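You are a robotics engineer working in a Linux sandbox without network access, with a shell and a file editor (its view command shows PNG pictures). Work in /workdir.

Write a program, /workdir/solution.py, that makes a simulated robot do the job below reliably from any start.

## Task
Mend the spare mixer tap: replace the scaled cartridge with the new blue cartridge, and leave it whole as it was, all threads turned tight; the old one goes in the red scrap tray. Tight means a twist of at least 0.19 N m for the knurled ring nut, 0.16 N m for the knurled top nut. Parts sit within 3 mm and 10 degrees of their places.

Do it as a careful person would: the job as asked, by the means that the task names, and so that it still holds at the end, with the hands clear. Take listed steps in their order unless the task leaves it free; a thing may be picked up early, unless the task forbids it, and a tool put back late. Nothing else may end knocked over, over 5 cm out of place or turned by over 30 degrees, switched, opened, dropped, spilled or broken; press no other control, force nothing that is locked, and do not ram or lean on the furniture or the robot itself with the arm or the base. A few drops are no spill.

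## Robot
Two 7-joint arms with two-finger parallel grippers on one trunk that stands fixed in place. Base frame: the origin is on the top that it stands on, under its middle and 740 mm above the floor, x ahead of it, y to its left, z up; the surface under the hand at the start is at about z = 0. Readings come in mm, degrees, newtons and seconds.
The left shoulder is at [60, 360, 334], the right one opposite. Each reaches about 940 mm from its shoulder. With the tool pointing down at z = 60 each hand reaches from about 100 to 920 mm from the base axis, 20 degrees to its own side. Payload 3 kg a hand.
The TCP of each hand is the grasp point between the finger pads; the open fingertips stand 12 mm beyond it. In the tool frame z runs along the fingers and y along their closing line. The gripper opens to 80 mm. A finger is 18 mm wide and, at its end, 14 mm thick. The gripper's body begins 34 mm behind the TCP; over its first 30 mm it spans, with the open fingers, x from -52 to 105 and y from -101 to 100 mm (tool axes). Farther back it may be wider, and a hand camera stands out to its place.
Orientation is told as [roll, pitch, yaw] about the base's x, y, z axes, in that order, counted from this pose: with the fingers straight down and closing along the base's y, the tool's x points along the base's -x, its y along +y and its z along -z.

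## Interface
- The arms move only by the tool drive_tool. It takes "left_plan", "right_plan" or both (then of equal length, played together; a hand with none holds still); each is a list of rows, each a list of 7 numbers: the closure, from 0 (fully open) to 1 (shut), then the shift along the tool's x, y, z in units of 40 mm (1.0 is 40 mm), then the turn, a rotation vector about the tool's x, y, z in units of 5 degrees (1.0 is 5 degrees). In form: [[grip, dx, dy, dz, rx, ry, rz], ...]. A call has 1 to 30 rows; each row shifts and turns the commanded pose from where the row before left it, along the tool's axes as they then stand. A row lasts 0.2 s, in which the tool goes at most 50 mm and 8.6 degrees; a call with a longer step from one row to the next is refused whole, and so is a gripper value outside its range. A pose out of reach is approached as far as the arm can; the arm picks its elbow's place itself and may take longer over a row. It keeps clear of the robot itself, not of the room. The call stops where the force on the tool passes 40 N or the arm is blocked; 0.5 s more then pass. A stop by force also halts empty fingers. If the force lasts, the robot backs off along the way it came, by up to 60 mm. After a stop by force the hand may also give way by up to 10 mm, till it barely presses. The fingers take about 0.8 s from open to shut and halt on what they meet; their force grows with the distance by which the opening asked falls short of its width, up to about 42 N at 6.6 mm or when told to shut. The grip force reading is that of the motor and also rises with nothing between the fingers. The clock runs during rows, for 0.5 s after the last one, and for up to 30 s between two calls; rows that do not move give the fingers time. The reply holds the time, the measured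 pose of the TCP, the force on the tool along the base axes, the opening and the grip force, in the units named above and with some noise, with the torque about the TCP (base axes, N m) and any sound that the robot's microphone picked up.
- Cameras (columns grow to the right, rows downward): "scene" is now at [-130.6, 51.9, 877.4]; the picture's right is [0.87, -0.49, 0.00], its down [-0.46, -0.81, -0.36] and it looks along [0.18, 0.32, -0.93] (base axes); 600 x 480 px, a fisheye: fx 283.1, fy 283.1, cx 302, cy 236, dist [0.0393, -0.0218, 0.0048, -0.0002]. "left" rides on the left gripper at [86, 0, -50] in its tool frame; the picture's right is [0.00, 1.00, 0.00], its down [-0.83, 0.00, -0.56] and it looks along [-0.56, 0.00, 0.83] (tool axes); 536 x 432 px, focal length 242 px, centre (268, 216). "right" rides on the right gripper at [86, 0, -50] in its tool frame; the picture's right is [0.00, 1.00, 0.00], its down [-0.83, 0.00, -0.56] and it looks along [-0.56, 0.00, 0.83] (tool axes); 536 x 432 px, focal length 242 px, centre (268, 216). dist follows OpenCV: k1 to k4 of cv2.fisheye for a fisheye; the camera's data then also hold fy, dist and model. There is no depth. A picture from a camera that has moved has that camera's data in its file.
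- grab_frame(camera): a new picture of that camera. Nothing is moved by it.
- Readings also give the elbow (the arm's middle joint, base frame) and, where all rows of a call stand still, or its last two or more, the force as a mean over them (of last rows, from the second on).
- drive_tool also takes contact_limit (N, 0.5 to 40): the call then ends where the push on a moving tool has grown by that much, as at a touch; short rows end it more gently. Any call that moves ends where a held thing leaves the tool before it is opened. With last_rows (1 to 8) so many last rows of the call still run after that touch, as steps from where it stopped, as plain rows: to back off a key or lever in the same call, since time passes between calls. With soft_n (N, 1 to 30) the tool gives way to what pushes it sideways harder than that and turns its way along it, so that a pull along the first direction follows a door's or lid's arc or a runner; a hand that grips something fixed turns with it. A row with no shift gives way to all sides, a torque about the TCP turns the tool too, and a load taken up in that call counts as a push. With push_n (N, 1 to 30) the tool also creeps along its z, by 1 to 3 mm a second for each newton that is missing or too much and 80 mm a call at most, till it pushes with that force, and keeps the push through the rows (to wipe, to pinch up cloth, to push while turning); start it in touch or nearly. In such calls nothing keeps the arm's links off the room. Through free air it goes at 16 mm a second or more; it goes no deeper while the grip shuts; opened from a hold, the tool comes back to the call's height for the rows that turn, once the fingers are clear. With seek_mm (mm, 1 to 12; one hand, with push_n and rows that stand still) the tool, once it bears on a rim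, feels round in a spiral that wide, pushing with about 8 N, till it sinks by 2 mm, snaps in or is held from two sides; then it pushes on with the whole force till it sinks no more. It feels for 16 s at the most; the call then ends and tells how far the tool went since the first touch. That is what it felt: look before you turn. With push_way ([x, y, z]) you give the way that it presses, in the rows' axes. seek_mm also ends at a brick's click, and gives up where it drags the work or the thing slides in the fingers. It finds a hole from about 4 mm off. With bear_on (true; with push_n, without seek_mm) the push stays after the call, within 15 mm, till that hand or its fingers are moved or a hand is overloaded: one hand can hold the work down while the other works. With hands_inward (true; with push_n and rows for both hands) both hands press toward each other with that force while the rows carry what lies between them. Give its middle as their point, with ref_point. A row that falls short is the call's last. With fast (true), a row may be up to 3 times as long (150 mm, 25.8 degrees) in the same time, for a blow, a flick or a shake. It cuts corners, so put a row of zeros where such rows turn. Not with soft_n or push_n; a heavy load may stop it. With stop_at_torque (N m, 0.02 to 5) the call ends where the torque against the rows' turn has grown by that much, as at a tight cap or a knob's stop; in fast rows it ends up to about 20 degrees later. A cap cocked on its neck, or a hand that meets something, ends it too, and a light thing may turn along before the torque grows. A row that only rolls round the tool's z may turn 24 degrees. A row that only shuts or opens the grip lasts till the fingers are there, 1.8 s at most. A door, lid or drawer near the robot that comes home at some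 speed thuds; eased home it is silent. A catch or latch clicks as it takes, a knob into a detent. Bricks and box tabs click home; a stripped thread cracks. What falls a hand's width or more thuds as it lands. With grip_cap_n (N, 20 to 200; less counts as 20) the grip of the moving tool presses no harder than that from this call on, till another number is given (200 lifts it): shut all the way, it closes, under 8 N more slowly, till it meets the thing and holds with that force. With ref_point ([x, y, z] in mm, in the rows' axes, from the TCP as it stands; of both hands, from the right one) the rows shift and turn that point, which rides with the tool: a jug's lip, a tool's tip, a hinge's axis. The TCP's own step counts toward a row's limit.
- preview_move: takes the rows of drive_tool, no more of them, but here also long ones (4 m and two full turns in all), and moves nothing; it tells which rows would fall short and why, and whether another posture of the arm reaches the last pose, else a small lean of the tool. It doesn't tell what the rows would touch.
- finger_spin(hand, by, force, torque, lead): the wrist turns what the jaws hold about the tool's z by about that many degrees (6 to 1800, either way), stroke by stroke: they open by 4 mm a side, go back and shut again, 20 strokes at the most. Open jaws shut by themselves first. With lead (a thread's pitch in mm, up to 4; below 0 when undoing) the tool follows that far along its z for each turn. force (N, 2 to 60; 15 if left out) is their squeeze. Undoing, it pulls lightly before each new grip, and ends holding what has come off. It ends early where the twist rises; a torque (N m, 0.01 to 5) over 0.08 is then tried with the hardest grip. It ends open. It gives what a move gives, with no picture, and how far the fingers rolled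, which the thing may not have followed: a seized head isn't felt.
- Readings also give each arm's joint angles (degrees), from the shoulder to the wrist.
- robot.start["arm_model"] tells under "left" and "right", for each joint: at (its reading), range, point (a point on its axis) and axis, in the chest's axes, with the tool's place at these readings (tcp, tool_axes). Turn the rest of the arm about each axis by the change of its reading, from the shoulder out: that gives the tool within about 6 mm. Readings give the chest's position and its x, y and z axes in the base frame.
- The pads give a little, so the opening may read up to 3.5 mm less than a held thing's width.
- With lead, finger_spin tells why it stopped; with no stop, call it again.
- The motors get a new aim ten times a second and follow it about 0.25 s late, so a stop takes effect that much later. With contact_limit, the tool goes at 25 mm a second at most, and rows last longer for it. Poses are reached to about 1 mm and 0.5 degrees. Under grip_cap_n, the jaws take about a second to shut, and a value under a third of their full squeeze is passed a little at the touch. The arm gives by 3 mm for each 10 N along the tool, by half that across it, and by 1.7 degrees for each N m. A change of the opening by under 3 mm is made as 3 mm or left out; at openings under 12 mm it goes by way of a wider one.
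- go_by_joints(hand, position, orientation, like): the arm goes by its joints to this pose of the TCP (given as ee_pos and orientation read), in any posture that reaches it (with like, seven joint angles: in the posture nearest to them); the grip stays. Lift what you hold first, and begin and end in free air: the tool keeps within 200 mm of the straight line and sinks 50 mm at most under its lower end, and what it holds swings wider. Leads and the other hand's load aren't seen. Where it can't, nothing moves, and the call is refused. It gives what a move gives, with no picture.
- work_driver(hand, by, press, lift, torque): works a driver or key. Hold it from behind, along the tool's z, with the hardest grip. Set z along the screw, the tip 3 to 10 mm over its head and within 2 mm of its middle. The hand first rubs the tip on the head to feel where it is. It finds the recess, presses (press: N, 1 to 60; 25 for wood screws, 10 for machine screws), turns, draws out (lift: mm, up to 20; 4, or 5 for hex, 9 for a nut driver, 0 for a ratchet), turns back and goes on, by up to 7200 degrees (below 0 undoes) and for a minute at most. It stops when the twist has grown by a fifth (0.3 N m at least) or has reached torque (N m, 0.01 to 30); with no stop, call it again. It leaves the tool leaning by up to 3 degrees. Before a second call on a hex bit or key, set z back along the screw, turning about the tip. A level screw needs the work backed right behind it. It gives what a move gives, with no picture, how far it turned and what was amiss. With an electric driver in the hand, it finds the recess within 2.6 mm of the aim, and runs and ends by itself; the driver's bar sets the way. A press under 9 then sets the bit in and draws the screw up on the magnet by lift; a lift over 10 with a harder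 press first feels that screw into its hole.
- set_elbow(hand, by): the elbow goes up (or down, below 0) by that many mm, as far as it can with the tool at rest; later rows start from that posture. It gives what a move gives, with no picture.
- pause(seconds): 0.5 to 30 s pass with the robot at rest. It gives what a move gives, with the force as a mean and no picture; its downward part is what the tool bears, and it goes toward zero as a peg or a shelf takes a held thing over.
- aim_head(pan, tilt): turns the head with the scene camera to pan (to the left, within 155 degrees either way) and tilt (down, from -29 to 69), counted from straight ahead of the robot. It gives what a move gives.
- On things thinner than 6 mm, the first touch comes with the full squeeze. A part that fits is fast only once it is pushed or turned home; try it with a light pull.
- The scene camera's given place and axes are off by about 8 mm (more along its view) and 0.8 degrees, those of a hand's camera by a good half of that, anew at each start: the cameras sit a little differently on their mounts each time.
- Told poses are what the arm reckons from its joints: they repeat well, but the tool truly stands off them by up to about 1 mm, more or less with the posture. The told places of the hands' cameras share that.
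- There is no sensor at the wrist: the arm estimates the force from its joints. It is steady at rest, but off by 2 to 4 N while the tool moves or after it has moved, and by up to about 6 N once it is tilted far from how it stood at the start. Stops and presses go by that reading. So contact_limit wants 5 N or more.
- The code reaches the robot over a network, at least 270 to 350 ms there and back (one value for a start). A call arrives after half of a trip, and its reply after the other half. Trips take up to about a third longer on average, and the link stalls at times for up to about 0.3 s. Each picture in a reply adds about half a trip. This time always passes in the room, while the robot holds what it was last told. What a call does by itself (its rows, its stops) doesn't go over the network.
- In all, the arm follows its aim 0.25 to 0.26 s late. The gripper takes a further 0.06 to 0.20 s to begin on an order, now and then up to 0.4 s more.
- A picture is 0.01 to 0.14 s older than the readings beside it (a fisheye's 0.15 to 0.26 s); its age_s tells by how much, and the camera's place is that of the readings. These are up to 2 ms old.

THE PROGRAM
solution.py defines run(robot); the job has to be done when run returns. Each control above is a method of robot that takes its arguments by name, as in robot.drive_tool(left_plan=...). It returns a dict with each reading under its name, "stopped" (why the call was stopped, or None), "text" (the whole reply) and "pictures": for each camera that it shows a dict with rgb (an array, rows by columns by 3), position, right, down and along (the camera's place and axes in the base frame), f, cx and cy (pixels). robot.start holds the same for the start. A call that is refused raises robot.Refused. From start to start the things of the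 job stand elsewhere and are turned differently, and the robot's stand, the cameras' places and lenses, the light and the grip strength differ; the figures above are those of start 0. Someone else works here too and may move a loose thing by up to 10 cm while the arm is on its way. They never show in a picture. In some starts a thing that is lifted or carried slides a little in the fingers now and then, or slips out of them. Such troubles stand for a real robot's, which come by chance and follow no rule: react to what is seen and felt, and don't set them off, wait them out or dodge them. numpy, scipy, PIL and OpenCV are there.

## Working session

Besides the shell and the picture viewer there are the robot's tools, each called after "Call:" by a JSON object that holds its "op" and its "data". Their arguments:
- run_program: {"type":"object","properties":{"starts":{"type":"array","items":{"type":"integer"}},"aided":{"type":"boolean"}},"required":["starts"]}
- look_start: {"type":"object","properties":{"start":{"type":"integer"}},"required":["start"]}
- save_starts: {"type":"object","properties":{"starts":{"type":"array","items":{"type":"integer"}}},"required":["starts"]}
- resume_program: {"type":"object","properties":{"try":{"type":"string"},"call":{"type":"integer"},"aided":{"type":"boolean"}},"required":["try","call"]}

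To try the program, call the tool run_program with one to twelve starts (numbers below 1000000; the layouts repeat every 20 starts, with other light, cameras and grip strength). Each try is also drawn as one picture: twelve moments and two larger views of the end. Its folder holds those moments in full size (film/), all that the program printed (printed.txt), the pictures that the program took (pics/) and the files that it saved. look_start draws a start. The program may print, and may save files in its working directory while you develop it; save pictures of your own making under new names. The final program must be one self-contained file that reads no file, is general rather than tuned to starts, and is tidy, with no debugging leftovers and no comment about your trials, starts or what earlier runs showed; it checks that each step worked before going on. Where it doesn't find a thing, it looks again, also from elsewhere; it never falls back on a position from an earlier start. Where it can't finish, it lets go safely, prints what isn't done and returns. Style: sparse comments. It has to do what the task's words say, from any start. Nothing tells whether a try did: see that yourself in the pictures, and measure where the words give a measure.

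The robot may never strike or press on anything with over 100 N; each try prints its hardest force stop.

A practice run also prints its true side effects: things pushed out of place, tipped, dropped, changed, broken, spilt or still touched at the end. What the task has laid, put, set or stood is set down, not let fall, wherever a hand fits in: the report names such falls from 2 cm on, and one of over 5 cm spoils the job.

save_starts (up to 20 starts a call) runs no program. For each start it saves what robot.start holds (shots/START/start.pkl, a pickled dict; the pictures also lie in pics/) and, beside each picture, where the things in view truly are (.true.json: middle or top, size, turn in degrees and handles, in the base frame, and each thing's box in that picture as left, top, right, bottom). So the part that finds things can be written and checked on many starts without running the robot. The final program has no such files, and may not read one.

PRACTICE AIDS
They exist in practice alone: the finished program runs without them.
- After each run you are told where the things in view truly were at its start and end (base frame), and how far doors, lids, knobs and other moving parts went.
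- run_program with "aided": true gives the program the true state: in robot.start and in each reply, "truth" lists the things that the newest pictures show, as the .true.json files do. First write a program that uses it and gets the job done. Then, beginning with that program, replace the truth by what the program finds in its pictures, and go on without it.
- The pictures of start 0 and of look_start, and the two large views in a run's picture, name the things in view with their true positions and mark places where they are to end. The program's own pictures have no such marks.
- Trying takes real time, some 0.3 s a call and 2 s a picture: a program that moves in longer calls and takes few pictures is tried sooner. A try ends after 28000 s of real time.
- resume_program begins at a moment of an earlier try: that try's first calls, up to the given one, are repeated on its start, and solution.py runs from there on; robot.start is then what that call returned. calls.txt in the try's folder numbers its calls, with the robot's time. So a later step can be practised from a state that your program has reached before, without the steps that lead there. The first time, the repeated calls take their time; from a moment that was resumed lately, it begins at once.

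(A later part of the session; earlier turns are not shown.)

```bash
cd /workdir; cat src/p1_arm.py src/p2_view.py
```

```text
"""Mend the mixer tap: take it apart, swap the cartridge, and screw it together again."""
from contextlib import suppress
from functools import partial
from itertools import islice, product

import cv2
import numpy as np
from scipy import ndimage
from scipy.signal import fftconvolve
from scipy.spatial import cKDTree
from scipy.spatial.transform import Rotation

X, Y, Z = np.eye(3)
FLIP = np.diag([-1.0, 1.0, -1.0])


class Failed(Exception):
    """A step that could not be done."""


class Dropped(Failed):
    """The held part has left the fingers."""


def rot(vector):
    """Rotation matrix of a rotation vector in degrees."""
    return cv2.Rodrigues(np.radians(np.asarray(vector, float)))[0]


def rotvec(matrix):
    return Rotation.from_matrix(matrix).as_rotvec(degrees=True)


def tool(yaw, lean=0.0):
    """Tool axes: fingers down, leant about the closing line (camera up), then turned."""
    return rot(Z * yaw) @ rot(Y * lean) @ FLIP


def wrap(angle, period=360.0):
    return (angle + period / 2) % period - period / 2


def bearing(vector):
    return float(np.degrees(np.arctan2(vector[1], vector[0])))


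def heading(angle):
    return np.array([np.cos(np.radians(angle)), np.sin(np.radians(angle)), 0.0])


def unit(vector):
    return vector / np.linalg.norm(vector, axis=-1, keepdims=True)


def at(point, z):
    return np.array([point[0], point[1], z], float)


def gap(a, b):
    return float(np.hypot(a[0] - b[0], a[1] - b[1]))


class Arm:
    """One arm: its readings, its commanded pose, its kinematics and its plain moves."""

    def __init__(self, robot, side):
        self.robot, self.side = robot, side
        model = robot.start["arm_model"][side]
        self.chest = np.array(robot.start["chest position"], float)
        self.model = {key: np.array(model[key], float) for key in ("at", "range", "point", "axis", "tcp", "tool_axes")}
        self.shoulder = self.chest + self.model["point"][0]
        self.sense = np.sign(self.model["axis"][0][2])
        self.read(robot.start)
        self.sync()
        self.closure = 0.0
        self.mount = np.zeros(6)
        self.pair = [self]
        self.load = None

    def read(self, reply):
        def get(name):
            return np.array(reply[f"{self.side}_{name}"], float)
        self.reply = reply
        self.p = get("ee_pos")
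        self.R = Rotation.from_euler("xyz", get("orientation"), degrees=True).as_matrix() @ FLIP
        self.force, self.torque, self.q = get("wrist_force"), get("torque"), get("joint angles")
        self.opening = float(get("opening"))
        return reply

    def sync(self):
        self.aim_p, self.aim_R = self.p.copy(), self.R.copy()

    @property
    def yaw(self):
        return bearing(self.aim_R[:, 1]) - 90

    @property
    def lean(self):
        return float(np.degrees(np.arcsin(np.clip(self.aim_R[2, 0], -1, 1))))

    def chain(self, q):
        R, t, axes, points = np.eye(3), self.chest, [], []
        for axis, point, angle in zip(self.model["axis"], self.model["point"], q - self.model["at"]):
            axes.append(R @ axis)
            points.append(R @ point + t)
            step = rot(axis * angle)
            R, t = R @ step, t + R @ (point - step @ point)
        return R @ self.model["tcp"] + t, R @ self.model["tool_axes"].T, np.array(axes), np.array(points)

    def outline(self):
        """Points along the arm from its foot to its forearm."""
        joints = self.chain(self.q)[3]
        ends = [at(self.shoulder, 40), joints[1], joints[2], joints[3], joints[4]]
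        return np.concatenate([np.linspace(a, b, 8) for a, b in zip(ends, ends[1:])])

    def forearm(self, p, R):
        """Points under the bulging end of the forearm, with the tool at one place or at each of many."""
        side = unit(np.cross(unit((p - self.shoulder) * [1, 1, 0]) - Z, R[:, 2]))
        ahead = np.cross(R[:, 2], side)
        middle = p - R[:, 2] * 210 - ahead * 88
        points = [middle + side * y + ahead * x - Z * z for y in (-70, -20, 30, 80, 130) for x, z in ((-50, 35), (0, 58), (50, 35))]
        return np.stack(points + [middle + side * y + ahead * 130 - Z * 45 for y in (-50, 0, 80)], -2)

    def cramped(self, p):
        """How much the arm lacks of easy room by the mast and the other shoulder, with the tool at one place or at each of many."""
        toward = unit((p - self.shoulder) * [1, 1, 0])
        beside = np.cross(Z, toward)
        mast = (130 - np.abs(beside @ self.shoulder)) * (toward @ self.shoulder < 0)
        shoulder = 90 - np.linalg.norm((p - toward * 88 + beside * 130 - self.shoulder * [1, -1, 1])[..., :2], axis=-1)
        return np.maximum(np.maximum(mast, 3 * shoulder), 0)

    def posture(self, p, yaw, lean=0.0, care=1.0):
        """Joint angles with the elbow up for a pose, or None where it is out of reach; care scales the margins."""
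        azimuth, goal = bearing(p - self.shoulder), tool(yaw, lean)
        if gap(p - goal[:, 2] * 210, self.shoulder) > 825 - 15 * care:
            return None
        q = np.array([azimuth * self.sense, 15, 0, 110, 0, 55, wrap(azimuth - yaw) * self.sense])
        free = [0, 1, 3, 4, 5, 6]
        for _ in range(30):
            tcp, R, axes, points = self.chain(q)
            error = np.r_[(p - tcp) / 300, cv2.Rodrigues(goal @ R.T)[0].ravel()]
            if np.abs(error).max() < 2e-3:
                low, high = self.model["range"].T
                q[6] = wrap(q[6] - (low[6] + high[6]) / 2) + (low[6] + high[6]) / 2
                room = np.minimum(q - low, high - q) - care * np.array([6, 4, 0, 1.5, 6, 6, 20])
                return q if room.min() > 0 and q[3] > 25 + 10 * care else None
            J = np.c_[np.cross(axes, tcp - points) / 300, axes][free].T
            q[free] += np.clip(np.degrees(np.linalg.solve(J.T @ J + 1e-4 * np.eye(6), J.T @ error)), -25, 25)
        return None

    def drive(self, rows, **options):
        """Play rows; false where the robot stopped on the way."""
        for first in range(0, len(rows), 30):
            batch = [[float(v) for v in row] for row in rows[first:first + 30]]
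            self.read(self.robot.drive_tool(**{f"{self.side}_plan": batch}, **options))
            for row in batch:
                self.aim_p = self.aim_p + self.aim_R @ row[1:4] * 40
                self.aim_R = self.aim_R @ rot(np.array(row[4:]) * 5)
            if self.reply["stopped"] or "push_n" in options or np.linalg.norm(self.aim_p - self.p) > 8:
                self.sync()
            if self.load and self.opening < self.load.width / 2:
                self.load.pose, self.load.fallen, self.load = np.r_[at(self.p, 0), 0], True, None
                raise Dropped("a part slipped out of the fingers")
            if self.reply["stopped"]:
                return False
        return True

    def rows(self, poses, step=45.0):
        """Rows that lead from the commanded pose through the given ones."""
        p, R, rows = self.aim_p, self.aim_R, []
        for goal_p, goal_R in poses:
            turn, shift = rotvec(R.T @ goal_R), goal_p - p
            only_roll = np.linalg.norm(shift) < 1e-3 and np.abs(turn[:2]).max() < 0.05
            if only_roll:
                turn[:2] = shift[:] = 0
            count = int(np.ceil(max(np.linalg.norm(shift) / step, np.linalg.norm(turn) / (23 if only_roll else 8.2)) - 1e-4))
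            for i in range(count):
                rows.append([self.closure, *((R @ rot(turn * i / count)).T @ shift / count / 40), *(turn / count / 5)])
            p, R = goal_p, goal_R
        return rows

    def move(self, p, yaw=None, lean=None, step=45.0, **options):
        R = tool(self.yaw if yaw is None else yaw, self.lean if lean is None else lean)
        return self.drive(self.rows([(np.array(p, float), R)], step), **options)

    def settle(self, p, yaw=None, lean=None, first=()):
        """Go to a pose in free air, by the rows first where given, and work off what the arm lacks of it."""
        R = tool(self.yaw if yaw is None else yaw, self.lean if lean is None else lean)
        for _ in range(3):
            self.drive((first or self.rows([(p, R)])) + self.still(3))
            if np.linalg.norm(self.p - p) < 0.6 and np.linalg.norm(rotvec(self.R.T @ R)) < 0.6:
                break
            self.sync()
            first = ()

    def roll(self, angle, advance=0.0, step=23.0):
        """Rows that turn the tool about its own axis and follow a thread."""
        count = int(abs(angle) / step) + 1
        return [[self.closure, 0, 0, advance / count / 40, 0, 0, angle / count / 5]] * count

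    def feel(self, p, step=1.5, limit=6.0):
        """Go gently toward p; true where something was touched on the way."""
        return not self.move(p, step=step, contact_limit=limit)

    def push(self, rows, force, **options):
        """Play rows while pressing straight down."""
        return self.drive(rows, push_n=force, push_way=(self.aim_R.T @ -Z).tolist(), **options)

    def still(self, count=1):
        return [[self.closure, 0, 0, 0, 0, 0, 0]] * count

    def jaws(self, opening):
        """The row that opens or shuts the fingers."""
        self.closure = float(np.clip(1 - opening / 80, 0, 1))
        return self.still()

    def open(self, opening):
        self.load = None
        self.drive(self.jaws(opening))

    def can(self, poses):
        """Whether the robot expects to get through these poses, clear of itself."""
        p, R, rows = self.aim_p, self.aim_R, []
        for goal_p, goal_R in poses[:-2][::len(poses) // 26 + 1] + poses[-2:]:
            rows.append([self.closure, *map(float, R.T @ (goal_p - p) / 40), *map(float, rotvec(R.T @ goal_R) / 5)])
            p, R = goal_p, goal_R
        return "fall short" not in self.robot.preview_move(**{f"{self.side}_plan": rows})["text"]

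    def take_posture(self, q):
        p, R = self.chain(np.array(q, float))[:2]
        angles = Rotation.from_matrix(R @ FLIP).as_euler("xyz", degrees=True)
        self.read(self.robot.go_by_joints(hand=self.side, position=p.tolist(), orientation=angles.tolist(),
                                          like=[float(v) for v in q]))
        self.sync()

    def route(self, p, yaw, lean, turn_at=None):
        """Poses round the shoulder to a goal; the wrist turns at that share of the way, or else all along it."""
        q = self.posture(p, yaw, lean, 0.25)
        if q is None:
            raise Failed("a pose is out of reach")
        first, last = (np.array([bearing(end - self.shoulder), gap(end, self.shoulder), end[2]]) for end in (self.aim_p, p))
        sweep, tip = last[0] - first[0], lean - self.lean
        turn = (self.q[6] - q[6]) * self.sense
        turn += wrap(yaw - self.yaw - sweep - turn)
        count = int(max(gap(self.aim_p, p), abs(np.radians(sweep)) * last[1]) / 40) + 1
        if turn_at is None:
            shares = [(way, way) for way in np.linspace(0, 1, max(count, int(np.hypot(turn + sweep, tip) / 8) + 1) + 1)]
        else:
            ways, split = np.linspace(0, 1, count + 1), round(turn_at * count)
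            turns = np.linspace(0, 1, int(np.hypot(turn, tip) / (22 if abs(lean) + abs(tip) < 1 else 8)) + 2)
            shares = [(way, 0) for way in ways[:split]] + [(ways[split], t) for t in turns] + [(way, 1) for way in ways[split + 1:]]
        poses = []
        for way, turned in shares:
            azimuth, radius, z = first + (last - first) * way
            poses.append((at(self.shoulder + heading(azimuth) * radius, z),
                          tool(self.yaw + sweep * way + turn * turned, self.lean + tip * turned)))
        return poses

    def follow(self, poses):
        """Go through poses, slowly where the elbow has to give way to the robot itself."""
        step = 20 if self.cramped(self.p) or self.cramped(poses[-1][0]) else 49
        return self.drive(self.rows(poses, step)) and np.linalg.norm(self.p - poses[-1][0]) < 4

    def retrace(self, poses):
        """Go back along the poses that the arm has just followed part of the way."""
        off = [np.linalg.norm(p - self.p) + np.linalg.norm(rotvec(self.R.T @ R)) for p, R in poses]
        self.follow(poses[:max(int(np.argmin(off)), 1)][::-1])

    def swing(self, p, yaw, lean, height):
        """Go to a pose, all the way at this height at least."""
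        poses = min(self.route(p, yaw, lean), self.route(p, yaw, lean, 0), key=len)
        return self.follow([(at(q, max(q[2], height)), R) for q, R in poses] + [(p, tool(yaw, lean))])

    def look(self):
        self.drive(self.still())
        return View(self.robot.grab_frame(camera=self.side)["pictures"][self.side], self)


class View:
    """A hand camera's picture, with the camera's place as told and the arm that holds its correction."""

    PLACE, AXES = np.array([86.2, 0.0, -50.9]), rot(Y * -34) @ rot(Z * 90)

    def __init__(self, picture, arm):
        self.arm, self.opening = arm, arm.opening
        self.rgb = np.asarray(picture["rgb"])
        axes = np.array([picture["right"], picture["down"], picture["along"]], float).T
        self.told = np.array(picture["position"], float), Rotation.from_matrix(axes).as_matrix()
        self.f, self.centre = picture["f"], np.array([picture["cx"], picture["cy"]]) - 0.5
        self.tool = self.told[1] @ self.AXES.T
        self.tcp = self.told[0] - self.tool @ self.PLACE
        self.log = np.log(cv2.GaussianBlur(self.rgb.astype(np.float32), (0, 0), 0.7) + 10)
        self.size = np.array(self.rgb.shape[1::-1])
        self.cache = {}
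        self.body = np.concatenate([a.outline() for a in arm.pair])

    @property
    def pose(self):
        place, axes = self.told
        return place + axes @ self.arm.mount[:3], axes @ rot(self.arm.mount[3:])

    def project(self, points):
        place, axes = self.pose
        local = (np.asarray(points, float) - place) @ axes
        return self.centre + self.f * local[..., :2] / np.maximum(local[..., 2:], 1e-3)

    def rays(self, pixels):
        flat = (np.asarray(pixels, float) - self.centre) / self.f
        return np.concatenate([flat, np.ones_like(flat[..., :1])], -1) @ self.pose[1].T

    def on_level(self, pixels, z):
        place, rays = self.pose[0], self.rays(pixels)
        return place + rays * ((z - place[2]) / np.minimum(rays[..., 2:], -1e-3))

    def sample(self, image, pixels, outside=0.0):
        pixels = np.asarray(pixels, np.float32)
        flat = np.clip(pixels.reshape(-1, 2), -9, 9999)
        count = len(flat)
        grid = np.resize(flat, (count // 1000 + 1, 1000, 2))
        values = cv2.remap(image.astype(np.float32, copy=False), grid, None, cv2.INTER_LINEAR, borderValue=(outside,) * 3)
        return values.reshape(-1, *image.shape[2:])[:count].reshape(*pixels.shape[:-1], *image.shape[2:])

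    @property
    def clear(self):
        """Pixels that the fingers do not hide."""
        if "clear" not in self.cache:
            mask = np.ones(self.rgb.shape[:2], np.uint8)
            for side in (-1, 1):
                corners = [[x, side * (self.opening / 2 + y), z] for x in (-12, 12)
                           for y, z in ((-3, 15), (16, 15), (-3, -14), (30, -22), (2, -45), (44, -45))]
                outline = cv2.convexHull(self.project(self.tcp + corners @ self.tool.T).astype(np.int32))
                cv2.fillConvexPoly(mask, outline, 0)
            self.cache["clear"] = mask > 0
        return self.cache["clear"]

    @property
    def ground(self):
        """Where each pixel's ray meets the level of the bench."""
        return self.on_level(np.indices(self.size).T, 0.0)

    @property
    def smooth(self):
        if "smooth" not in self.cache:
            soft = cv2.GaussianBlur(self.log, (0, 0), 1.0)
            slope = np.hypot(cv2.Sobel(soft, cv2.CV_32F, 1, 0), cv2.Sobel(soft, cv2.CV_32F, 0, 1)).mean(2) / 8
            self.cache["smooth"] = slope < max(0.011, 3.2 * np.percentile(slope, 25))
        return self.cache["smooth"]

    @property
    def tint(self):
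        """Log colours with the bench's grey taken as neutral."""
        if "tint" not in self.cache:
            plain = self.log[self.smooth & self.clear]
            plain = plain[np.ptp(plain, axis=1) < max(0.35, np.percentile(np.ptp(plain, axis=1), 20))]
            self.cache["tint"] = self.log - np.median(plain, axis=0)
        return self.cache["tint"]

    @property
    def bare(self):
        """Pixels that show the bare bench: large, smooth and grey."""
        if "bare" not in self.cache:
            ground = self.ground
            mask = self.smooth & self.clear & (np.ptp(self.tint, axis=2) < 0.2) & (np.abs(self.tint.mean(2)) < 0.6)
            mask &= (ground[..., :2] > Bench.LOW - 50).all(2) & (ground[..., :2] < Bench.HIGH + 50).all(2)
            mask = mask.astype(np.uint8)
            depth = (self.body - self.pose[0]) @ self.pose[1][:, 2]
            for pixel, distance in zip(self.project(self.body), depth):
                if distance > 120 and np.abs(pixel).max() < 2000:
                    cv2.circle(mask, pixel.astype(int), int(75 * self.f / distance), 0, -1)
            mask = cv2.morphologyEx(mask, cv2.MORPH_OPEN, np.ones((3, 3), np.uint8))
            _, labels, stats, _ = cv2.connectedComponentsWithStats(mask, connectivity=4)
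            self.cache["bare"] = (stats[:, 4] > 7000)[labels] & (mask > 0)
        return self.cache["bare"]
```

```bash
cd /workdir; cat src/p3_find.py src/p5_parts.py
```

```text
def ramp(value, low, high):
    return np.clip((value - low) / (high - low), 0, 1)


def colour(view, kind):
    """How much each pixel looks like the board's wood, the tray's red or the cartridge's blue."""
    red, green, blue = np.moveaxis(view.tint, 2, 0)
    if kind == "wood":
        return ramp(red - blue, 0.12, 0.28) * ramp(green, -0.12, -0.3) * ramp(red - green, 0.52, 0.4) * ramp(green - blue, 0.0, 0.08)
    if kind == "red":
        return ramp(red - green, 0.3, 0.55) * ramp(np.abs(blue - green), 0.3, 0.15) * ramp(green, -0.3, -0.6)
    return ramp(blue - red, 0.35, 0.8) * ramp(blue - green, 0.2, 0.42) * ramp(green, -0.15, -0.4)


def disc(radius):
    reach = int(np.ceil(radius))
    kernel = (np.hypot(*np.mgrid[-reach:reach + 1, -reach:reach + 1]) <= radius).astype(np.float32)
    return kernel / kernel.sum()


def spot(views, kind, z, radius, margin, near=None, within=1e9):
    """The place at height z where the views agree best on a patch of this colour and size, and its score."""
    cell = 4.0
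    grid = np.moveaxis(np.mgrid[-90:620:cell, -480:760:cell], 0, -1)
    points = np.dstack([grid, np.full(grid.shape[:2], z)])
    total, seen = np.zeros((2, *grid.shape[:2]), np.float32)
    for view in views:
        pixels = view.project(points)
        weight = view.sample(view.clear, pixels)
        total += weight * view.sample(colour(view, kind), pixels)
        seen += weight
    mean = total / (seen + 0.5)
    inner, outer = radius / cell, (radius + margin) / cell
    middle, both = (cv2.filter2D(mean, -1, disc(r)) for r in (inner, outer))
    score = middle - np.maximum(both * outer ** 2 - middle * inner ** 2, 0) / (outer ** 2 - inner ** 2)
    if near is not None:
        score[np.linalg.norm(grid - near[:2], axis=2) > within] = -1
    best = np.unravel_index(score.argmax(), score.shape)
    return at(grid[best], 0), float(score[best])


def box(x0, x1, y0, y1, z0, z1):
    return np.array([[x, y, z] for x in (x0, x1) for y in (y0, y1) for z in (z0, z1)], float)


def drum(radius, z0, z1, top=None, count=32):
    ring = np.array([heading(a) for a in np.arange(count) * 360 / count])
    return np.concatenate([ring * radius + Z * z0, ring * (top or radius) + Z * z1])


def placed(pieces, pose):
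    """Pieces moved to a pose: x, y, z, yaw, and where given the tilts about x and y."""
    turn = rot(np.r_[pose[4:6], 0, 0, 0][:3] * [1, 1, 0]) @ rot(Z * pose[3])
    return [piece @ turn.T + pose[:3] for piece in pieces]


def trace(view, pieces, spacing=2.5):
    """Samples on the outlines of convex pieces, of which the later ones hide the earlier."""
    pixels = view.project(np.concatenate(pieces))
    firsts = np.cumsum([0] + [len(piece) for piece in pieces])
    ends, shares, owners, hulls = [], [], [], []
    for index, (first, last) in enumerate(zip(firsts, firsts[1:])):
        hull = first + cv2.convexHull(pixels[first:last].astype(np.float32), returnPoints=False).ravel()
        hull = np.r_[hull, hull[0]]
        way = np.r_[0, np.cumsum(np.linalg.norm(np.diff(pixels[hull], axis=0), axis=1) + 1e-6)]
        along = np.interp(np.linspace(0, way[-1], int(min(way[-1] / spacing, 300)) + 4)[1:] - 1e-3, way, np.arange(len(way)))
        side = along.astype(int)
        ends.append(np.c_[hull[side], hull[side + 1]])
        shares.append(along - side)
        owners.append(np.full(len(side), index))
        hulls.append(pixels[hull[:-1]].astype(np.float32))
    ends, shares, owners = np.concatenate(ends), np.concatenate(shares)[:, None], np.concatenate(owners)
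    step = pixels[ends[:, 1]] - pixels[ends[:, 0]]
    where = pixels[ends[:, 0]] + step * shares
    normals = step[:, ::-1] * [1, -1] / (np.linalg.norm(step, axis=1, keepdims=True) + 1e-9)
    keep = (where > 4).all(1) & (where < view.size - 5).all(1)
    for index, hull in enumerate(hulls):
        for k in np.flatnonzero(keep & (owners < index)):
            keep[k] = cv2.pointPolygonTest(hull, where[k].tolist(), True) < -1.5
    return ends[keep], shares[keep], where[keep], normals[keep]


def edges(view, where, normals, reach, kind):
    """How far along each normal the nearest strong edge lies, and how well it is seen."""
    offsets = np.arange(-reach - 3, reach + 3.1, 0.5)
    lines = where[:, None] + normals[:, None] * offsets[:, None]
    across = normals[:, None, ::-1] * [1, -1]
    profile = sum(view.sample(view.rgb, lines + across * k) for k in (-1, 0, 1)) / 3
    slope = ndimage.gaussian_filter1d(profile, 1.5, axis=1, order=1) * 2
    strength = np.linalg.norm(slope, axis=2)
    trust = ramp(strength, 2, 14) * (0.7 + 0.3 * ramp(strength, 10, 60))
    if kind == "pad":
        trust = ramp(slope.mean(2), 2.5, 10) * ramp(np.roll(profile.mean(2), 5, 1), 140, 100)
        trust *= normals[:, :1] * np.sign(where[:, :1] - view.centre[0]) > -0.3
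    else:
        trust *= view.sample(view.clear, lines) > 0.99
    if kind in ("wood", "red", "blue"):
        like = view.sample(colour(view, kind), lines)
        trust *= ramp(np.roll(like, 5, 1) - np.roll(like, -5, 1), 0.1, 0.6)
    peak = (strength >= np.roll(strength, 1, 1)) & (strength > np.roll(strength, -1, 1)) & (np.abs(offsets) <= reach)
    best = (trust * peak * np.exp(-0.6 * (offsets / reach) ** 2))[:, 1:-1].argmax(1) + 1
    row = np.arange(len(best))
    before, middle, after = (strength[row, best + k] for k in (-1, 0, 1))
    shift = 0.25 * (after - before) / np.maximum(2 * middle - before - after, 1e-6)
    return offsets[best] + np.clip(shift, -0.5, 0.5), (trust * peak)[row, best]


def fit(jobs, start, doubt, reaches=(8, 5, 3, 2)):
    """Adjust values, each within its doubt, till the jobs' shapes lie on edges; a job is (view, shape, kind).

    Gives the values and the share of the outlines that found an edge."""
    start, doubt = np.array(start, float), np.array(doubt, float)
    free, values, share = np.flatnonzero(doubt), start.copy(), 0.0
    for reach in reaches:
        marks = []
        for view, shape, kind in jobs:
            ends, shares, where, normals = trace(view, shape(values, view))
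            if len(where):
                offsets, trust = edges(view, where, normals, reach, kind)
                marks.append((view, shape, ends, shares, where + normals * offsets[:, None], normals, trust))
        if not marks:
            break
        trust = np.concatenate([mark[-1] for mark in marks])

        def misses(guess):
            parts = []
            for view, shape, ends, shares, targets, normals, _ in marks:
                corners = np.concatenate(shape(guess, view))
                points = corners[ends[:, 0]] * (1 - shares) + corners[ends[:, 1]] * shares
                parts.append(((view.project(points) - targets) * normals).sum(1))
            return np.concatenate(parts)

        miss = misses(values)
        J = np.array([misses(values + np.eye(len(values))[k] * doubt[k] * 0.01) - miss for k in free]).T / 0.01
        change, away = np.zeros(len(free)), ((values - start)[free] / doubt[free])
        for width in np.array([1.0, 0.6, 0.4, 0.3, 0.25, 0.25]) * reach:
            weight = 0.3 * trust / (1 + ((miss + J @ change) / width) ** 2) ** 2
            change = -np.linalg.solve(J.T @ (J * weight[:, None]) + np.eye(len(free)), J.T @ (weight * miss) + away)
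        values[free] += change * doubt[free]
        share = float(np.mean(trust * (np.abs(misses(values)) < 1.2)))
    return values, share


BOARD = [box(-54.6, 73.6, -49.7, 49.7, 0, 16.9)]
BAR = np.array([[x, side * y, z] for x, y in ((20, 11), (93, 8.7), (97.3, 4.7)) for side in (-1, 1) for z in (10,)], float)
TRAY = [np.concatenate([drum(9, 0, 25, count=12) + [x, y, 0] for x in (-48.5, 48.5) for y in (-38.5, 38.5)])]
MOUNT_DOUBT = [2.6, 2.6, 6.0, 0.35, 0.35, 0.35]


def pads(view):
    """The two faces of each finger pad that the camera sees."""
    faces = []
    for side in (-1, 1):
        inner = view.opening / 2 + 2
        faces += [box(-8.55, 8.55, side * inner, side * (inner + 6.15), -4.8, -4.8),
                  box(8.55, 8.55, side * inner, side * (inner + 7.35), -4.8, 10.5)]
    return [face @ view.tool.T + view.tcp for face in faces]


def locate(views, pieces, kind, starts, doubt, reaches=(8, 5, 3, 2)):
    """The best of the poses that the pieces settle in from these starts, and its share of edges."""
    jobs = [(view, lambda pose, _: placed(pieces, pose), kind) for view in views]
    return max((fit(jobs, start, doubt, reaches) for start in starts), key=lambda result: result[1])


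def calibrate(arm, views):
    """Correct a camera's mount by the dark finger pads, which stay in place from picture to picture."""
    def shape(mount, view):
        arm.mount = mount
        return pads(view)

    views = [view for view in views if view.arm is arm]
    view, grey = views[-1], np.mean([view.rgb.mean(2) for view in views], axis=0)
    faces = shape(np.zeros(6), view)
    ends, shares, where, normals = trace(view, faces, 4)
    outer = normals[:, 0] * np.sign(where[:, 0] - view.centre[0]) > -0.3
    corners = np.concatenate(faces)
    points = (corners[ends[:, 0]] * (1 - shares) + corners[ends[:, 1]] * shares)[outer]
    shifts = np.mgrid[-16:16.1:1.3, -16:16.1:1.3, -27:27.1:3].reshape(3, -1).T
    pixels = view.project(points - (shifts @ view.told[1].T)[:, None])
    inside, outside = (view.sample(grey, pixels + normals[outer] * k) for k in (-3, 3))
    score = (ramp(outside - inside, 5, 50) * ramp(inside, 140, 100)).mean(1)
    jobs = [(view, shape, "pad") for view in views[-3:]]
    fits = [fit(jobs, np.r_[shifts[k], 0, 0, 0], MOUNT_DOUBT, (6, 4, 2)) for k in np.argsort(-score)[:6]]
    arm.mount = max(fits, key=lambda result: result[1])[0]


def refine(arms, views, tap):
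    """Fit the pose of the tap's board and the cameras' mounts together."""
    def mounted(shape):
        def inner(values, view):
            view.arm.mount = values[4:].reshape(-1, 6)[arms.index(view.arm)]
            return shape(values, view)
        return inner

    jobs = [(view, mounted(lambda pose, _: placed(BOARD, pose[:4])), "wood") for view in views]
    for arm in arms:
        jobs += [(view, mounted(lambda _, view: pads(view)), "pad") for view in views if view.arm is arm][-4:]
    start = np.concatenate([tap] + [arm.mount for arm in arms])
    values, _ = fit(jobs, start, [8, 8, 0.3, 5] + MOUNT_DOUBT * len(arms), (6, 4, 2.5, 2))
    for arm, mount in zip(arms, values[4:].reshape(-1, 6)):
        arm.mount = mount
    return values[:4]


def find_tap(views, rough):
    """The pose of the tap's board, its x along the spout, or None."""
    starts = [np.r_[(rough - heading(yaw) * 9.5)[:2], 0, yaw] for yaw in range(0, 180, 20)]
    pose, share = locate(views, BOARD, "wood", starts, [15, 15, 0, 20], (16, 10, 6, 3))
    other = np.r_[pose[:3] + heading(pose[3]) * 19, pose[3] + 180]
    bars = [locate(views, [BAR + Z * 117], None, [start], [1.5, 1.5, 1.5, 5], (5, 3, 2))[1] for start in (pose, other)]
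    if share < 0.2 or max(bars) < 0.35:
        return None
    return (pose, other)[int(np.argmax(bars))]


def lug_angle(views, pose):
    """The bearing of the lug that stands out from the top of a cartridge's body."""
    angles = np.arange(0, 360, 2)
    ring = np.array([heading(angle) for angle in angles])
    total, seen = np.zeros((2, len(angles)))
    for view in views:
        blue = view.tint[..., 2] - view.tint[..., 0] - 0.3 * view.tint[..., 1]
        hull = cv2.convexHull(view.project(placed(CARTRIDGE, pose)[0]).astype(np.float32))
        lug, beyond = (view.project(pose[:3] + ring * radius + Z * 31) for radius in (19.6, 25))
        body = np.median(view.sample(blue, view.project(pose[:3] + ring * 15 + Z * 33)))
        outside = np.array([-cv2.pointPolygonTest(hull, pixel.tolist(), True) for pixel in lug])
        weight = ramp(outside, 0.6, 1.8) * (view.sample(view.clear, beyond) > 0.99)
        ground = view.sample(blue, beyond)
        total += weight * np.clip((view.sample(blue, lug) - ground) / np.maximum(body - ground, 0.4), 0, 1)
        seen += weight
    bump = ndimage.gaussian_filter1d((total + 0.05) / (seen + 0.25), 3, mode="wrap")
    return float(angles[bump.argmax()])


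def likeness(views, flats, centre, reach, yaws=(0,)):
    """A grid round a place, and for each yaw how well the views show these level outlines about each of its points."""
    span = int(np.abs(np.concatenate(flats)[:, :2]).max()) + 10
    grid = np.moveaxis(np.mgrid[-reach - span:reach + span + 1, -reach - span:reach + span + 1], 0, -1) + centre[:2]
    spokes = np.add.outer(np.arange(span, -span - 1, -1), 1j * np.arange(span, -span - 1, -1))
    total, seen = np.zeros((2, len(yaws), 2 * reach + 1, 2 * reach + 1))
    for flat in flats:
        z, slants, clears = flat[:, 2].mean(), 0.0, 0.0
        for view in views:
            pixels = view.project(np.dstack([grid, np.full(grid.shape[:2], z + centre[2])]))
            clear = cv2.erode(view.sample(view.clear, pixels), np.ones((5, 5))) > 0.99
            dx, dy = np.gradient(cv2.GaussianBlur(view.sample(view.log, pixels), (0, 0), 0.7), axis=(0, 1))
            slant = ((dx + 1j * dy) ** 2).mean(2)
            slants, clears = slants + clear * slant / (np.abs(slant) + 0.001), clears + clear
        hull = cv2.convexHull(flat[:, :2].round(1).astype(np.float32))[:, 0] @ [1, 1j]
        for k, yaw in enumerate(yaws):
            corners = hull * np.exp(1j * np.radians(yaw))
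            normals = np.exp(-1j * np.angle(-1j * (np.roll(corners, -1) - corners)))
            beyond = ((spokes[..., None] - corners) * normals).real
            line = np.exp(-beyond.max(2) ** 2)
            line *= (1 if z > 1 else 0.5) / line.sum()
            total[k] += fftconvolve(slants, line * normals[beyond.argmax(2)] ** 2, "valid").real
            seen[k] += fftconvolve(clears, line, "valid")
    return grid[span:-span, span:-span], total / (seen + 0.5)


def bar_angle(views, pose, angles):
    """The bearing of the lever's bar, and its share of edges."""
    starts = [np.r_[pose[:3], angle] for angle in angles]
    rough = locate(views, [BAR], None, starts, [0, 0, 0, 2], (5,))[0]
    pose, share = locate(views, [BAR], None, [rough], [0, 0, 2, 3], (5, 3, 2))
    return pose[3], share


class Part:
    """A part of the tap. Heights in the tap are those of its foot; the others count from its foot.

    rims: the circles (radius, height) that show on it; hollow: the radius of the opening in its foot;
    grip, width: where and how wide it is held; entry: where it starts to go onto the tap; rest: where
    it then comes to lie; seat: where it is home; probe: the opening with which the fingertips feel its top."""

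    def __init__(self, name, rims, height, hollow, grip, width, entry, rest, seat, probe, extra=()):
        self.name, self.height, self.width = name, height, width
        self.entry, self.rest, self.seat, self.probe = entry, rest, seat, probe
        self.form = rims, hollow, grip, list(extra)
        self.pose = self.grasp = None
        self.sure = self.fallen = self.hidden = False
        self.hang, self.raised, self.shunned = grip, 0.0, []
        self.pitch, self.pitches = None, (0,) if extra else (0, 90, 180) if hollow else (0, 90)
        self.lie(0)
        self.held(0, 0)

    def lie(self, pitch):
        """Take the shape that it has upright (0), on its side (90) or upside down (180)."""
        if pitch == self.pitch:
            return
        rims, hollow, grip, extra = self.form
        radius, shoulder = rims[0][0], rims[1][1]
        waist = shoulder / 2 if hollow else grip
        self.pitch, self.middle = pitch, Z * {0: waist, 90: radius, 180: self.height - waist}[pitch]
        self.grip = max(radius if pitch == 90 else grip, 17) if pitch else grip

        def laid(pieces):
            return [(piece - Z * waist) @ rot(Y * pitch).T + self.middle for piece in pieces]

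        self.pieces = laid([drum(radius, 0, rims[-1][1]), drum(7, 0, self.height)] + extra)
        self.points = np.concatenate([np.linspace(piece.mean(0), piece, 4).reshape(-1, 3) for piece in self.pieces])[::3]
        self.outline = laid([drum(radius, 0, shoulder)])
        if pitch == 90:
            self.flats = self.outline = self.outline + laid([] if hollow else [drum(rims[2][0], shoulder, rims[2][1]), drum(4.8, rims[2][1], 61)])
        else:
            rims = [rims[1], rims[0], (hollow, 0)] + rims[2:] if pitch else rims
            self.flats = laid([drum(r, z, z) for r, z in rims])
            self.outline += self.flats[1:]

    def held(self, turn, lean):
        """Take it as held by a hand that is turned and leant so against it."""
        self.turn = tool(turn, lean).T
        self.offset = self.turn @ -Z * self.grip

    def carried(self):
        """Its points in the axes of the tool that holds it."""
        return self.points @ self.turn.T + self.offset


def cartridge(name):
    return Part(name, [(17.3, 0), (17.3, 33), (12.5, 46)], 72, 0, 49, 24.8, 101, 71, 71, 0)


CARTRIDGE = [drum(17.3, 0, 33), drum(12.5, 33, 46)]
CARTRIDGE_TOP = [drum(17.3, 33, 33), drum(12.5, 33, 46)]
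```

```bash
cd /workdir; cat src/p4_bench.py; cat src/x9.py src/x10.py src/dev2.py
```

```text
def hand_points(opening):
    """Points on the underside of the fingers, the palm, the camera and the wrist, in tool axes."""
    fingers = [[x, side * (opening / 2 + y), z] for x in (-10, 0, 10) for side in (-1, 1)
               for y, z in ((0, 12), (7, 12), (14, 12), (20, -8), (29, -20))]
    palm = [[x, y, z] for x, z in ((-32, -52), (-21, -34), (0, -34), (21, -34), (32, -52)) for y in np.linspace(-103, 103, 19)]
    cameras = [[x, y, z] for x, z in ((-53, -43), (-42, -43), (45, -70), (60, -65), (74, -56), (86, -48), (98, -50), (111, -66))
               for y in (-17, 0, 17)]
    wrist = [heading(a) * r - Z * z for a in range(0, 360, 20) for r, z in ((48, 100), (65, 170), (70, 250))]
    return np.array(fingers + palm + cameras + wrist, float)


def stereo(first, second):
    """Points on the edges that two pictures, taken side by side, both show."""
    (place, axes), (other, _) = first.pose, second.pose
    right = unit(other - place)
    down = unit(np.cross(axes[:, 2], right))
    rays = np.dstack([(np.indices(first.size).T - first.centre) / first.f, np.ones(first.size[::-1])])
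    rays = rays @ [right, down, np.cross(right, down)]
    pictures, good = [], True
    for view in (first, second):
        pixels = view.project(view.pose[0] + rays * 100)
        picture = np.clip((view.sample(view.log, pixels) - np.median(view.log)) * 90 + 150, 0, 255)
        pictures.append(np.pad(picture.astype(np.uint8), ((0, 0), (64, 0), (0, 0))))
        good &= cv2.erode(view.sample(view.clear, pixels), np.ones((9, 9))) > 0.99
    shift = cv2.StereoSGBM_create(0, 64, 5, 600, 2400, 1, 31, 15, 80, 1).compute(*pictures)[:, 64:] / 16
    slope = ndimage.gaussian_filter(pictures[0][:, 64:].astype(np.float32), (1.2, 1.2, 0), order=(0, 1, 0))
    good &= (shift > 5) & (np.abs(slope).max(2) > 2) & (np.arange(first.size[0]) - shift > 6)
    points = place + rays[good] * (first.f * np.linalg.norm(other - place) / shift[good, None])
    return points[(points[:, 2] > -15) & (cKDTree(first.body).query(points)[0] > 110)]


class Bench:
    """Heights of what stands on the bench: known things, what stereo pairs show, and all that hides the bare bench."""

    LOW, HIGH, CELL, LAYER = np.array([-100.0, -560.0]), np.array([750.0, 860.0]), 5.0, 10.0

    def __init__(self):
        self.shape = ((self.HIGH - self.LOW) / self.CELL).astype(int)
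        self.xy = np.moveaxis(np.indices(self.shape), 0, -1) * self.CELL + self.LOW
        self.votes, self.solid = np.zeros((2, 30, *self.shape), np.float32)
        self.things, self.maps = {}, {}
        self.seen = self.tall = np.zeros(self.shape, np.float32)

    def cells(self, points):
        return tuple(np.moveaxis(np.clip(np.round((points[..., :2] - self.LOW) / self.CELL).astype(int), 0, self.shape - 1), -1, 0))

    def widen(self, image, margin):
        return cv2.dilate(image, (disc(margin / self.CELL) > 0).astype(np.uint8))

    def measure(self, first, second):
        points = stereo(first, second)
        points = points[((points[:, :2] > self.LOW) & (points[:, :2] < self.HIGH)).all(1)]
        layers = np.clip(np.round(points[:, 2] / self.LAYER), 0, len(self.solid) - 1).astype(int)
        np.add.at(self.solid, (layers, *self.cells(points)), ((points - first.pose[0]) ** 2).sum(1) / first.f ** 2)

    def carve(self, view):
        bare = view.bare.astype(np.float32)
        weight = 0.4 if np.mean(view.rgb[view.bare].max(1, initial=0) > 240) > 0.1 else 1.0
        place, axes = view.pose
        K = np.array([[view.f, 0, view.centre[0]], [0, view.f, view.centre[1]], [0, 0, 1]])
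        for layer, votes in enumerate(self.votes):
            corner = at(self.LOW, layer * self.LAYER) - place
            if corner[2] < -60:
                warp = K @ axes.T @ np.array([Y * self.CELL, X * self.CELL, corner]).T
                ahead = (self.xy - place[:2]) @ axes[:2, 2] + corner[2] * axes[2, 2] > 30
                seen = cv2.warpPerspective(bare, warp, tuple(self.shape[::-1]), flags=cv2.INTER_LINEAR | cv2.WARP_INVERSE_MAP)
                votes += weight * ahead * (seen > 0.9)

    def footprint(self, piece):
        cells = (piece[:, 1::-1] - self.LOW[::-1]) / self.CELL
        mask = np.zeros(self.shape, np.uint8)
        return cv2.fillConvexPoly(mask, cv2.convexHull(np.round(cells * 16).astype(np.int32)), 1, shift=4)

    def conclude(self, feet):
        """Work out the heights of all that was seen, apart from the known things and the arms' feet."""
        for foot in feet:
            self.put(str(foot), [piece + at(foot, 0) for piece in FOOT])
            self.votes[2:, np.linalg.norm(self.xy - foot[:2], axis=2) < 190] = 1
        known = np.max([self.footprint(piece) for pieces in self.things.values() for piece in pieces], axis=0)
        carved = np.cumprod(self.votes < 1, axis=0).sum(0) * self.LAYER * (1 - self.widen(known, 25))
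        solid = (ndimage.uniform_filter(self.solid, 3) > 5.5) & (self.solid > 10)
        tops = ((solid.T * np.arange(1, len(solid) + 1)).T.max(0) * self.LAYER * (1 - self.widen(known, 12))).astype(np.float32)
        near = self.widen(tops, 20)
        self.seen = np.maximum(np.where(near > 0, np.minimum(carved, near + 10), carved), tops * (tops > 50)).astype(np.float32)
        self.tall = self.widen(tops * (self.xy[..., 0] > 150), 30)
        self.maps = {}

    def put(self, name, pieces):
        self.things[name] = pieces
        self.maps = {}

    def heights(self, margin, without=None):
        """The height of what stands within margin of each cell; a margin below 0 discounts the blur of what was seen."""
        if (margin, without) not in self.maps:
            heights = self.seen if margin > 0 else np.maximum(-self.widen(-self.seen, -margin) - 10, 0)
            for name, pieces in self.things.items():
                for piece in pieces if name != without else []:
                    heights = np.maximum(heights, self.footprint(piece) * np.float32(piece[:, 2].max()))
            self.maps[margin, without] = self.widen(heights, max(margin, 0))
        return self.maps[margin, without]

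    def under(self, points, margin, without=None):
        return self.heights(margin, without)[self.cells(points)]

    def headroom(self, points):
        """The least height of each set of points above the tall things round the bench."""
        return np.min(points[..., 2] - self.tall[self.cells(points)], axis=-1)

    def room(self, points, margin, without=None):
        """The least height of each set of points above what stands within margin of them."""
        under = self.under(points, margin, without)
        return np.min(points[..., 2] - np.where(under > 0, under, -12.0), axis=-1)


FOOT = [drum(85, 0, 300), box(-160, 0, -100, 100, 0, 140)]
TRAY_SHELL = [box(-57.5, 57.5, -47.5, 47.5, 0, 4)] + [box(x, x, -47.5, 47.5, 0, 25) for x in (-55, 55)] + [
    box(-57.5, 57.5, y, y, 0, 25) for y in (-45, 45)]
TAP = BOARD + [box(-3, 23, -70, 70, 0, 12), box(20, 148, -11, 11, 0, 82), drum(27, 0, 96)]


SLIPS = {'top nut': 1, 'lever': 1, 'dome': 1, 'ring nut': 1, 'old cartridge': 1, 'new cartridge': 1}
_drive = Arm.drive
def _slip(self, rows, **o):
    part = self.load
    stack = [f.name for f in traceback.extract_stack()]
    if part and SLIPS.get(part.name) and 'follow' in stack and len(rows) > 3 and 'ready' not in stack and not part.pitch:
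        SLIPS[part.name] -= 1
        rng = np.random.default_rng(int(abs(JOB[0].tap[0] * 1000)) + len(JOB[0].robot.log))
        k = int(rng.integers(3, min(len(rows), 9) + 1))
        rows = [list(r) for r in rows[:k]]
        for r in rows[-2:]: r[0] = 1 - (part.width + 10) / 80
        self.load = None
        _drive(self, rows, **o)
        self.load = part
        return _drive(self, self.jaws(0))
    return _drive(self, rows, **o)
Arm.drive = _slip
def _try(self, part, fn):
    try:
        fn(); note("OK", part.name, str(_foot(part)))
    except Failed as e:
        note("FAIL", part.name, str(e), str(part.pose), str(_foot(part)))
        if self.worker.load: self.worker.open(80)
        self.worker.move(at(self.worker.aim_p, 200))
        return False
    return True
def _steps(self):
    def job():
        self.survey(); self.share_out(); self.feel_tap()
        lost = [part for part, strokes in ((self.nut, 5), (self.lever, 0), (self.dome, 0), (self.ring, 4)) if not _try(self, part, lambda: self.remove(part, strokes))]
        _try(self, self.old, self.scrap)
        for part in (self.ring, self.dome, self.lever, self.nut):
            if part not in lost: _try(self, part, lambda: self.lay_aside(self.take(part), part))
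        _try(self, self.new, lambda: self.install(self.new))
    yield "test", job
Mender.steps = _steps


def _solve(self,p,goal,q):
    q=np.array(q,float); free=[0,1,3,4,5,6]
    for _ in range(60):
        tcp,R,axes,points=self.chain(q)
        error=np.r_[(p-tcp)/300,cv2.Rodrigues(goal@R.T)[0].ravel()]
        if np.abs(error).max()<2e-3:
            low,high=self.model["range"].T
            q[6]=wrap(q[6]-(low[6]+high[6])/2)+(low[6]+high[6])/2
            return q
        J=np.c_[np.cross(axes,tcp-points)/300,axes][free].T
        q[free]+=np.clip(np.degrees(np.linalg.solve(J.T@J+1e-4*np.eye(6),J.T@error)),-25,25)
def _steps(self):
    def job():
        M=np.array([420.,0,430]); L,Rr=self.arms
        for phi,rolls in ((180,[(0,90),(180,90),(0,0)]),(150,[(0,90),(180,90)]),(90,[(0,0),(180,0),(180,180)]),(110,[(0,0),(180,0)])):
          for ra,rb in rolls:
            F={}
            for arm,s,roll in ((Rr,1,ra),(L,-1,rb)):
                z=rot(Y*-30)@np.array([0,s*np.sin(np.radians(phi/2)),-np.cos(np.radians(phi/2))]); y=rot(Y*-30)@X*s
                R=np.array([np.cross(y,z),y,z]).T@rot(Z*roll); F[arm]=R
                q=_solve(arm,M-z*90,R,[arm.sense*30*s,15,0,110,0,55,0])
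                try: arm.take_posture(q)
                except Exception as e: print('refused',arm.side,str(e)[:200])
            Rr.open(25); L.open(40)
            Rr.drive(Rr.rows([(M,F[Rr])]))
            out=[]
            for d in (80,60,45,30,15,0):
                out.append((d,L.can([(M-F[L][:,2]*d,F[L])])))
            print(phi,ra,rb,'camA',F[Rr][:,0].round(1),'camB',F[L][:,0].round(1),out,Rr.q,L.q)
            if not out[-1][1]:
                p,R=L.aim_p,L.aim_R
                print(self.robot.preview_move(left_plan=[[0.5,0,0,90/40,0,0,0]])['text'][:400])
            Rr.drive(Rr.rows([(M-F[Rr][:,2]*90,F[Rr])]))
    yield "test", job
Mender.steps = _steps
Mender.withdraw=lambda s:None


TN = {'top nut': 'knurled top nut', 'lever': 'loose chrome lever', 'dome': 'chrome dome', 'ring nut': 'knurled ring nut', 'old cartridge': 'scaled cartridge', 'new cartridge': 'blue cartridge'}
NOTES = []
def _truth(name):
    for e in reversed(JOB[0].robot.log):
        if e['call'] == 'grab_frame':
            return next((t for t in e['reply'].get('truth', []) if t['name'] == name), None)
def _foot(part):
    t = _truth(TN[part.name])
    if not t: return None
    c = np.array(t['centre'], float)
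    if part.name == 'lever': c -= heading(t['yaw'] + 180) * 40
    if 'cartridge' in part.name: c -= heading(t['yaw'] - 90) * 1.5
    return c, t['yaw'], t['tilt']
def _extra(r): return ' | '.join(l for l in r['text'].split('\n') if l and not l.startswith(('left_', 'right_', 'chest', 'head', 'clock', 'left joints', 'right joints', 'stops so')))
def note(kind, *a):
    f = lambda x: np.round(np.array(x, float), 1)
    if kind == 'spy':
        part, views, found = a; t = _foot(part)
        s = f"{part.name} v{len(views)} " + ' '.join(f"{e[0]:.2f}p{e[2]}" + (f"e{f((e[1][:2] - t[0][:2]))}" if t else '') for e in found[:3]) + (f" moved{gap(t[0], part.pose):.0f} tilt{t[2]}" if t else ' notruth')
    elif kind in ('bar', 'lug'):
        part, views, pose, share = a; t = _foot(part)
        s = f"{pose[3]:.0f} err {wrap(pose[3] - t[1] - (180 if kind == 'bar' else -90)) if t else 999:.0f} {share:.2f}"
    elif kind in ('hold', 'carry', 'dropped'):
        part, arm = a; txt = _extra(arm.reply) if kind == 'dropped' else ''
        View(JOB[0].robot.grab_frame(camera=arm.side)["pictures"][arm.side], arm); t = _foot(part)
        s = f"{part.name} {arm.side[0]} at{f(arm.p)} lean{arm.lean:.0f} w{arm.opening:.1f} " + (f"inhand{f(arm.R.T @ (t[0] - arm.p))} tilt{t[2]} " if t else '') + txt
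    elif kind == 'down':
        part, arm, p = a; s = f"{part.name} {arm.p[2] - p[2]:.1f}"
    elif kind in ('lower', 'seek', 'press'):
        part, arm = a; s = f"{part.name} h{arm.p[2] - part.hang - part.rest:.1f} d{f(arm.p[:2] - JOB[0].axis[:2])} F{f(arm.force)} " + (_extra(arm.reply) if kind != 'lower' else '')
    elif kind == 'tray':
        views, pose, old, score, share = a; t = _truth('red scrap tray') or _truth('mend scrap')
        s = f"v{len(views)} shift{gap(pose, old):.0f} err{f(pose[:2] - t['centre'][:2]) if t else ''} {score:.2f} {share:.2f}"
    else:
        s = ' '.join(str(np.round(x, 2)) if not isinstance(x, str) else x for x in a)
    NOTES.append(f"{len(JOB[0].robot.log)} {kind} {s}")
    open('notes.txt', 'w').write('\n'.join(NOTES) + '\n')
```

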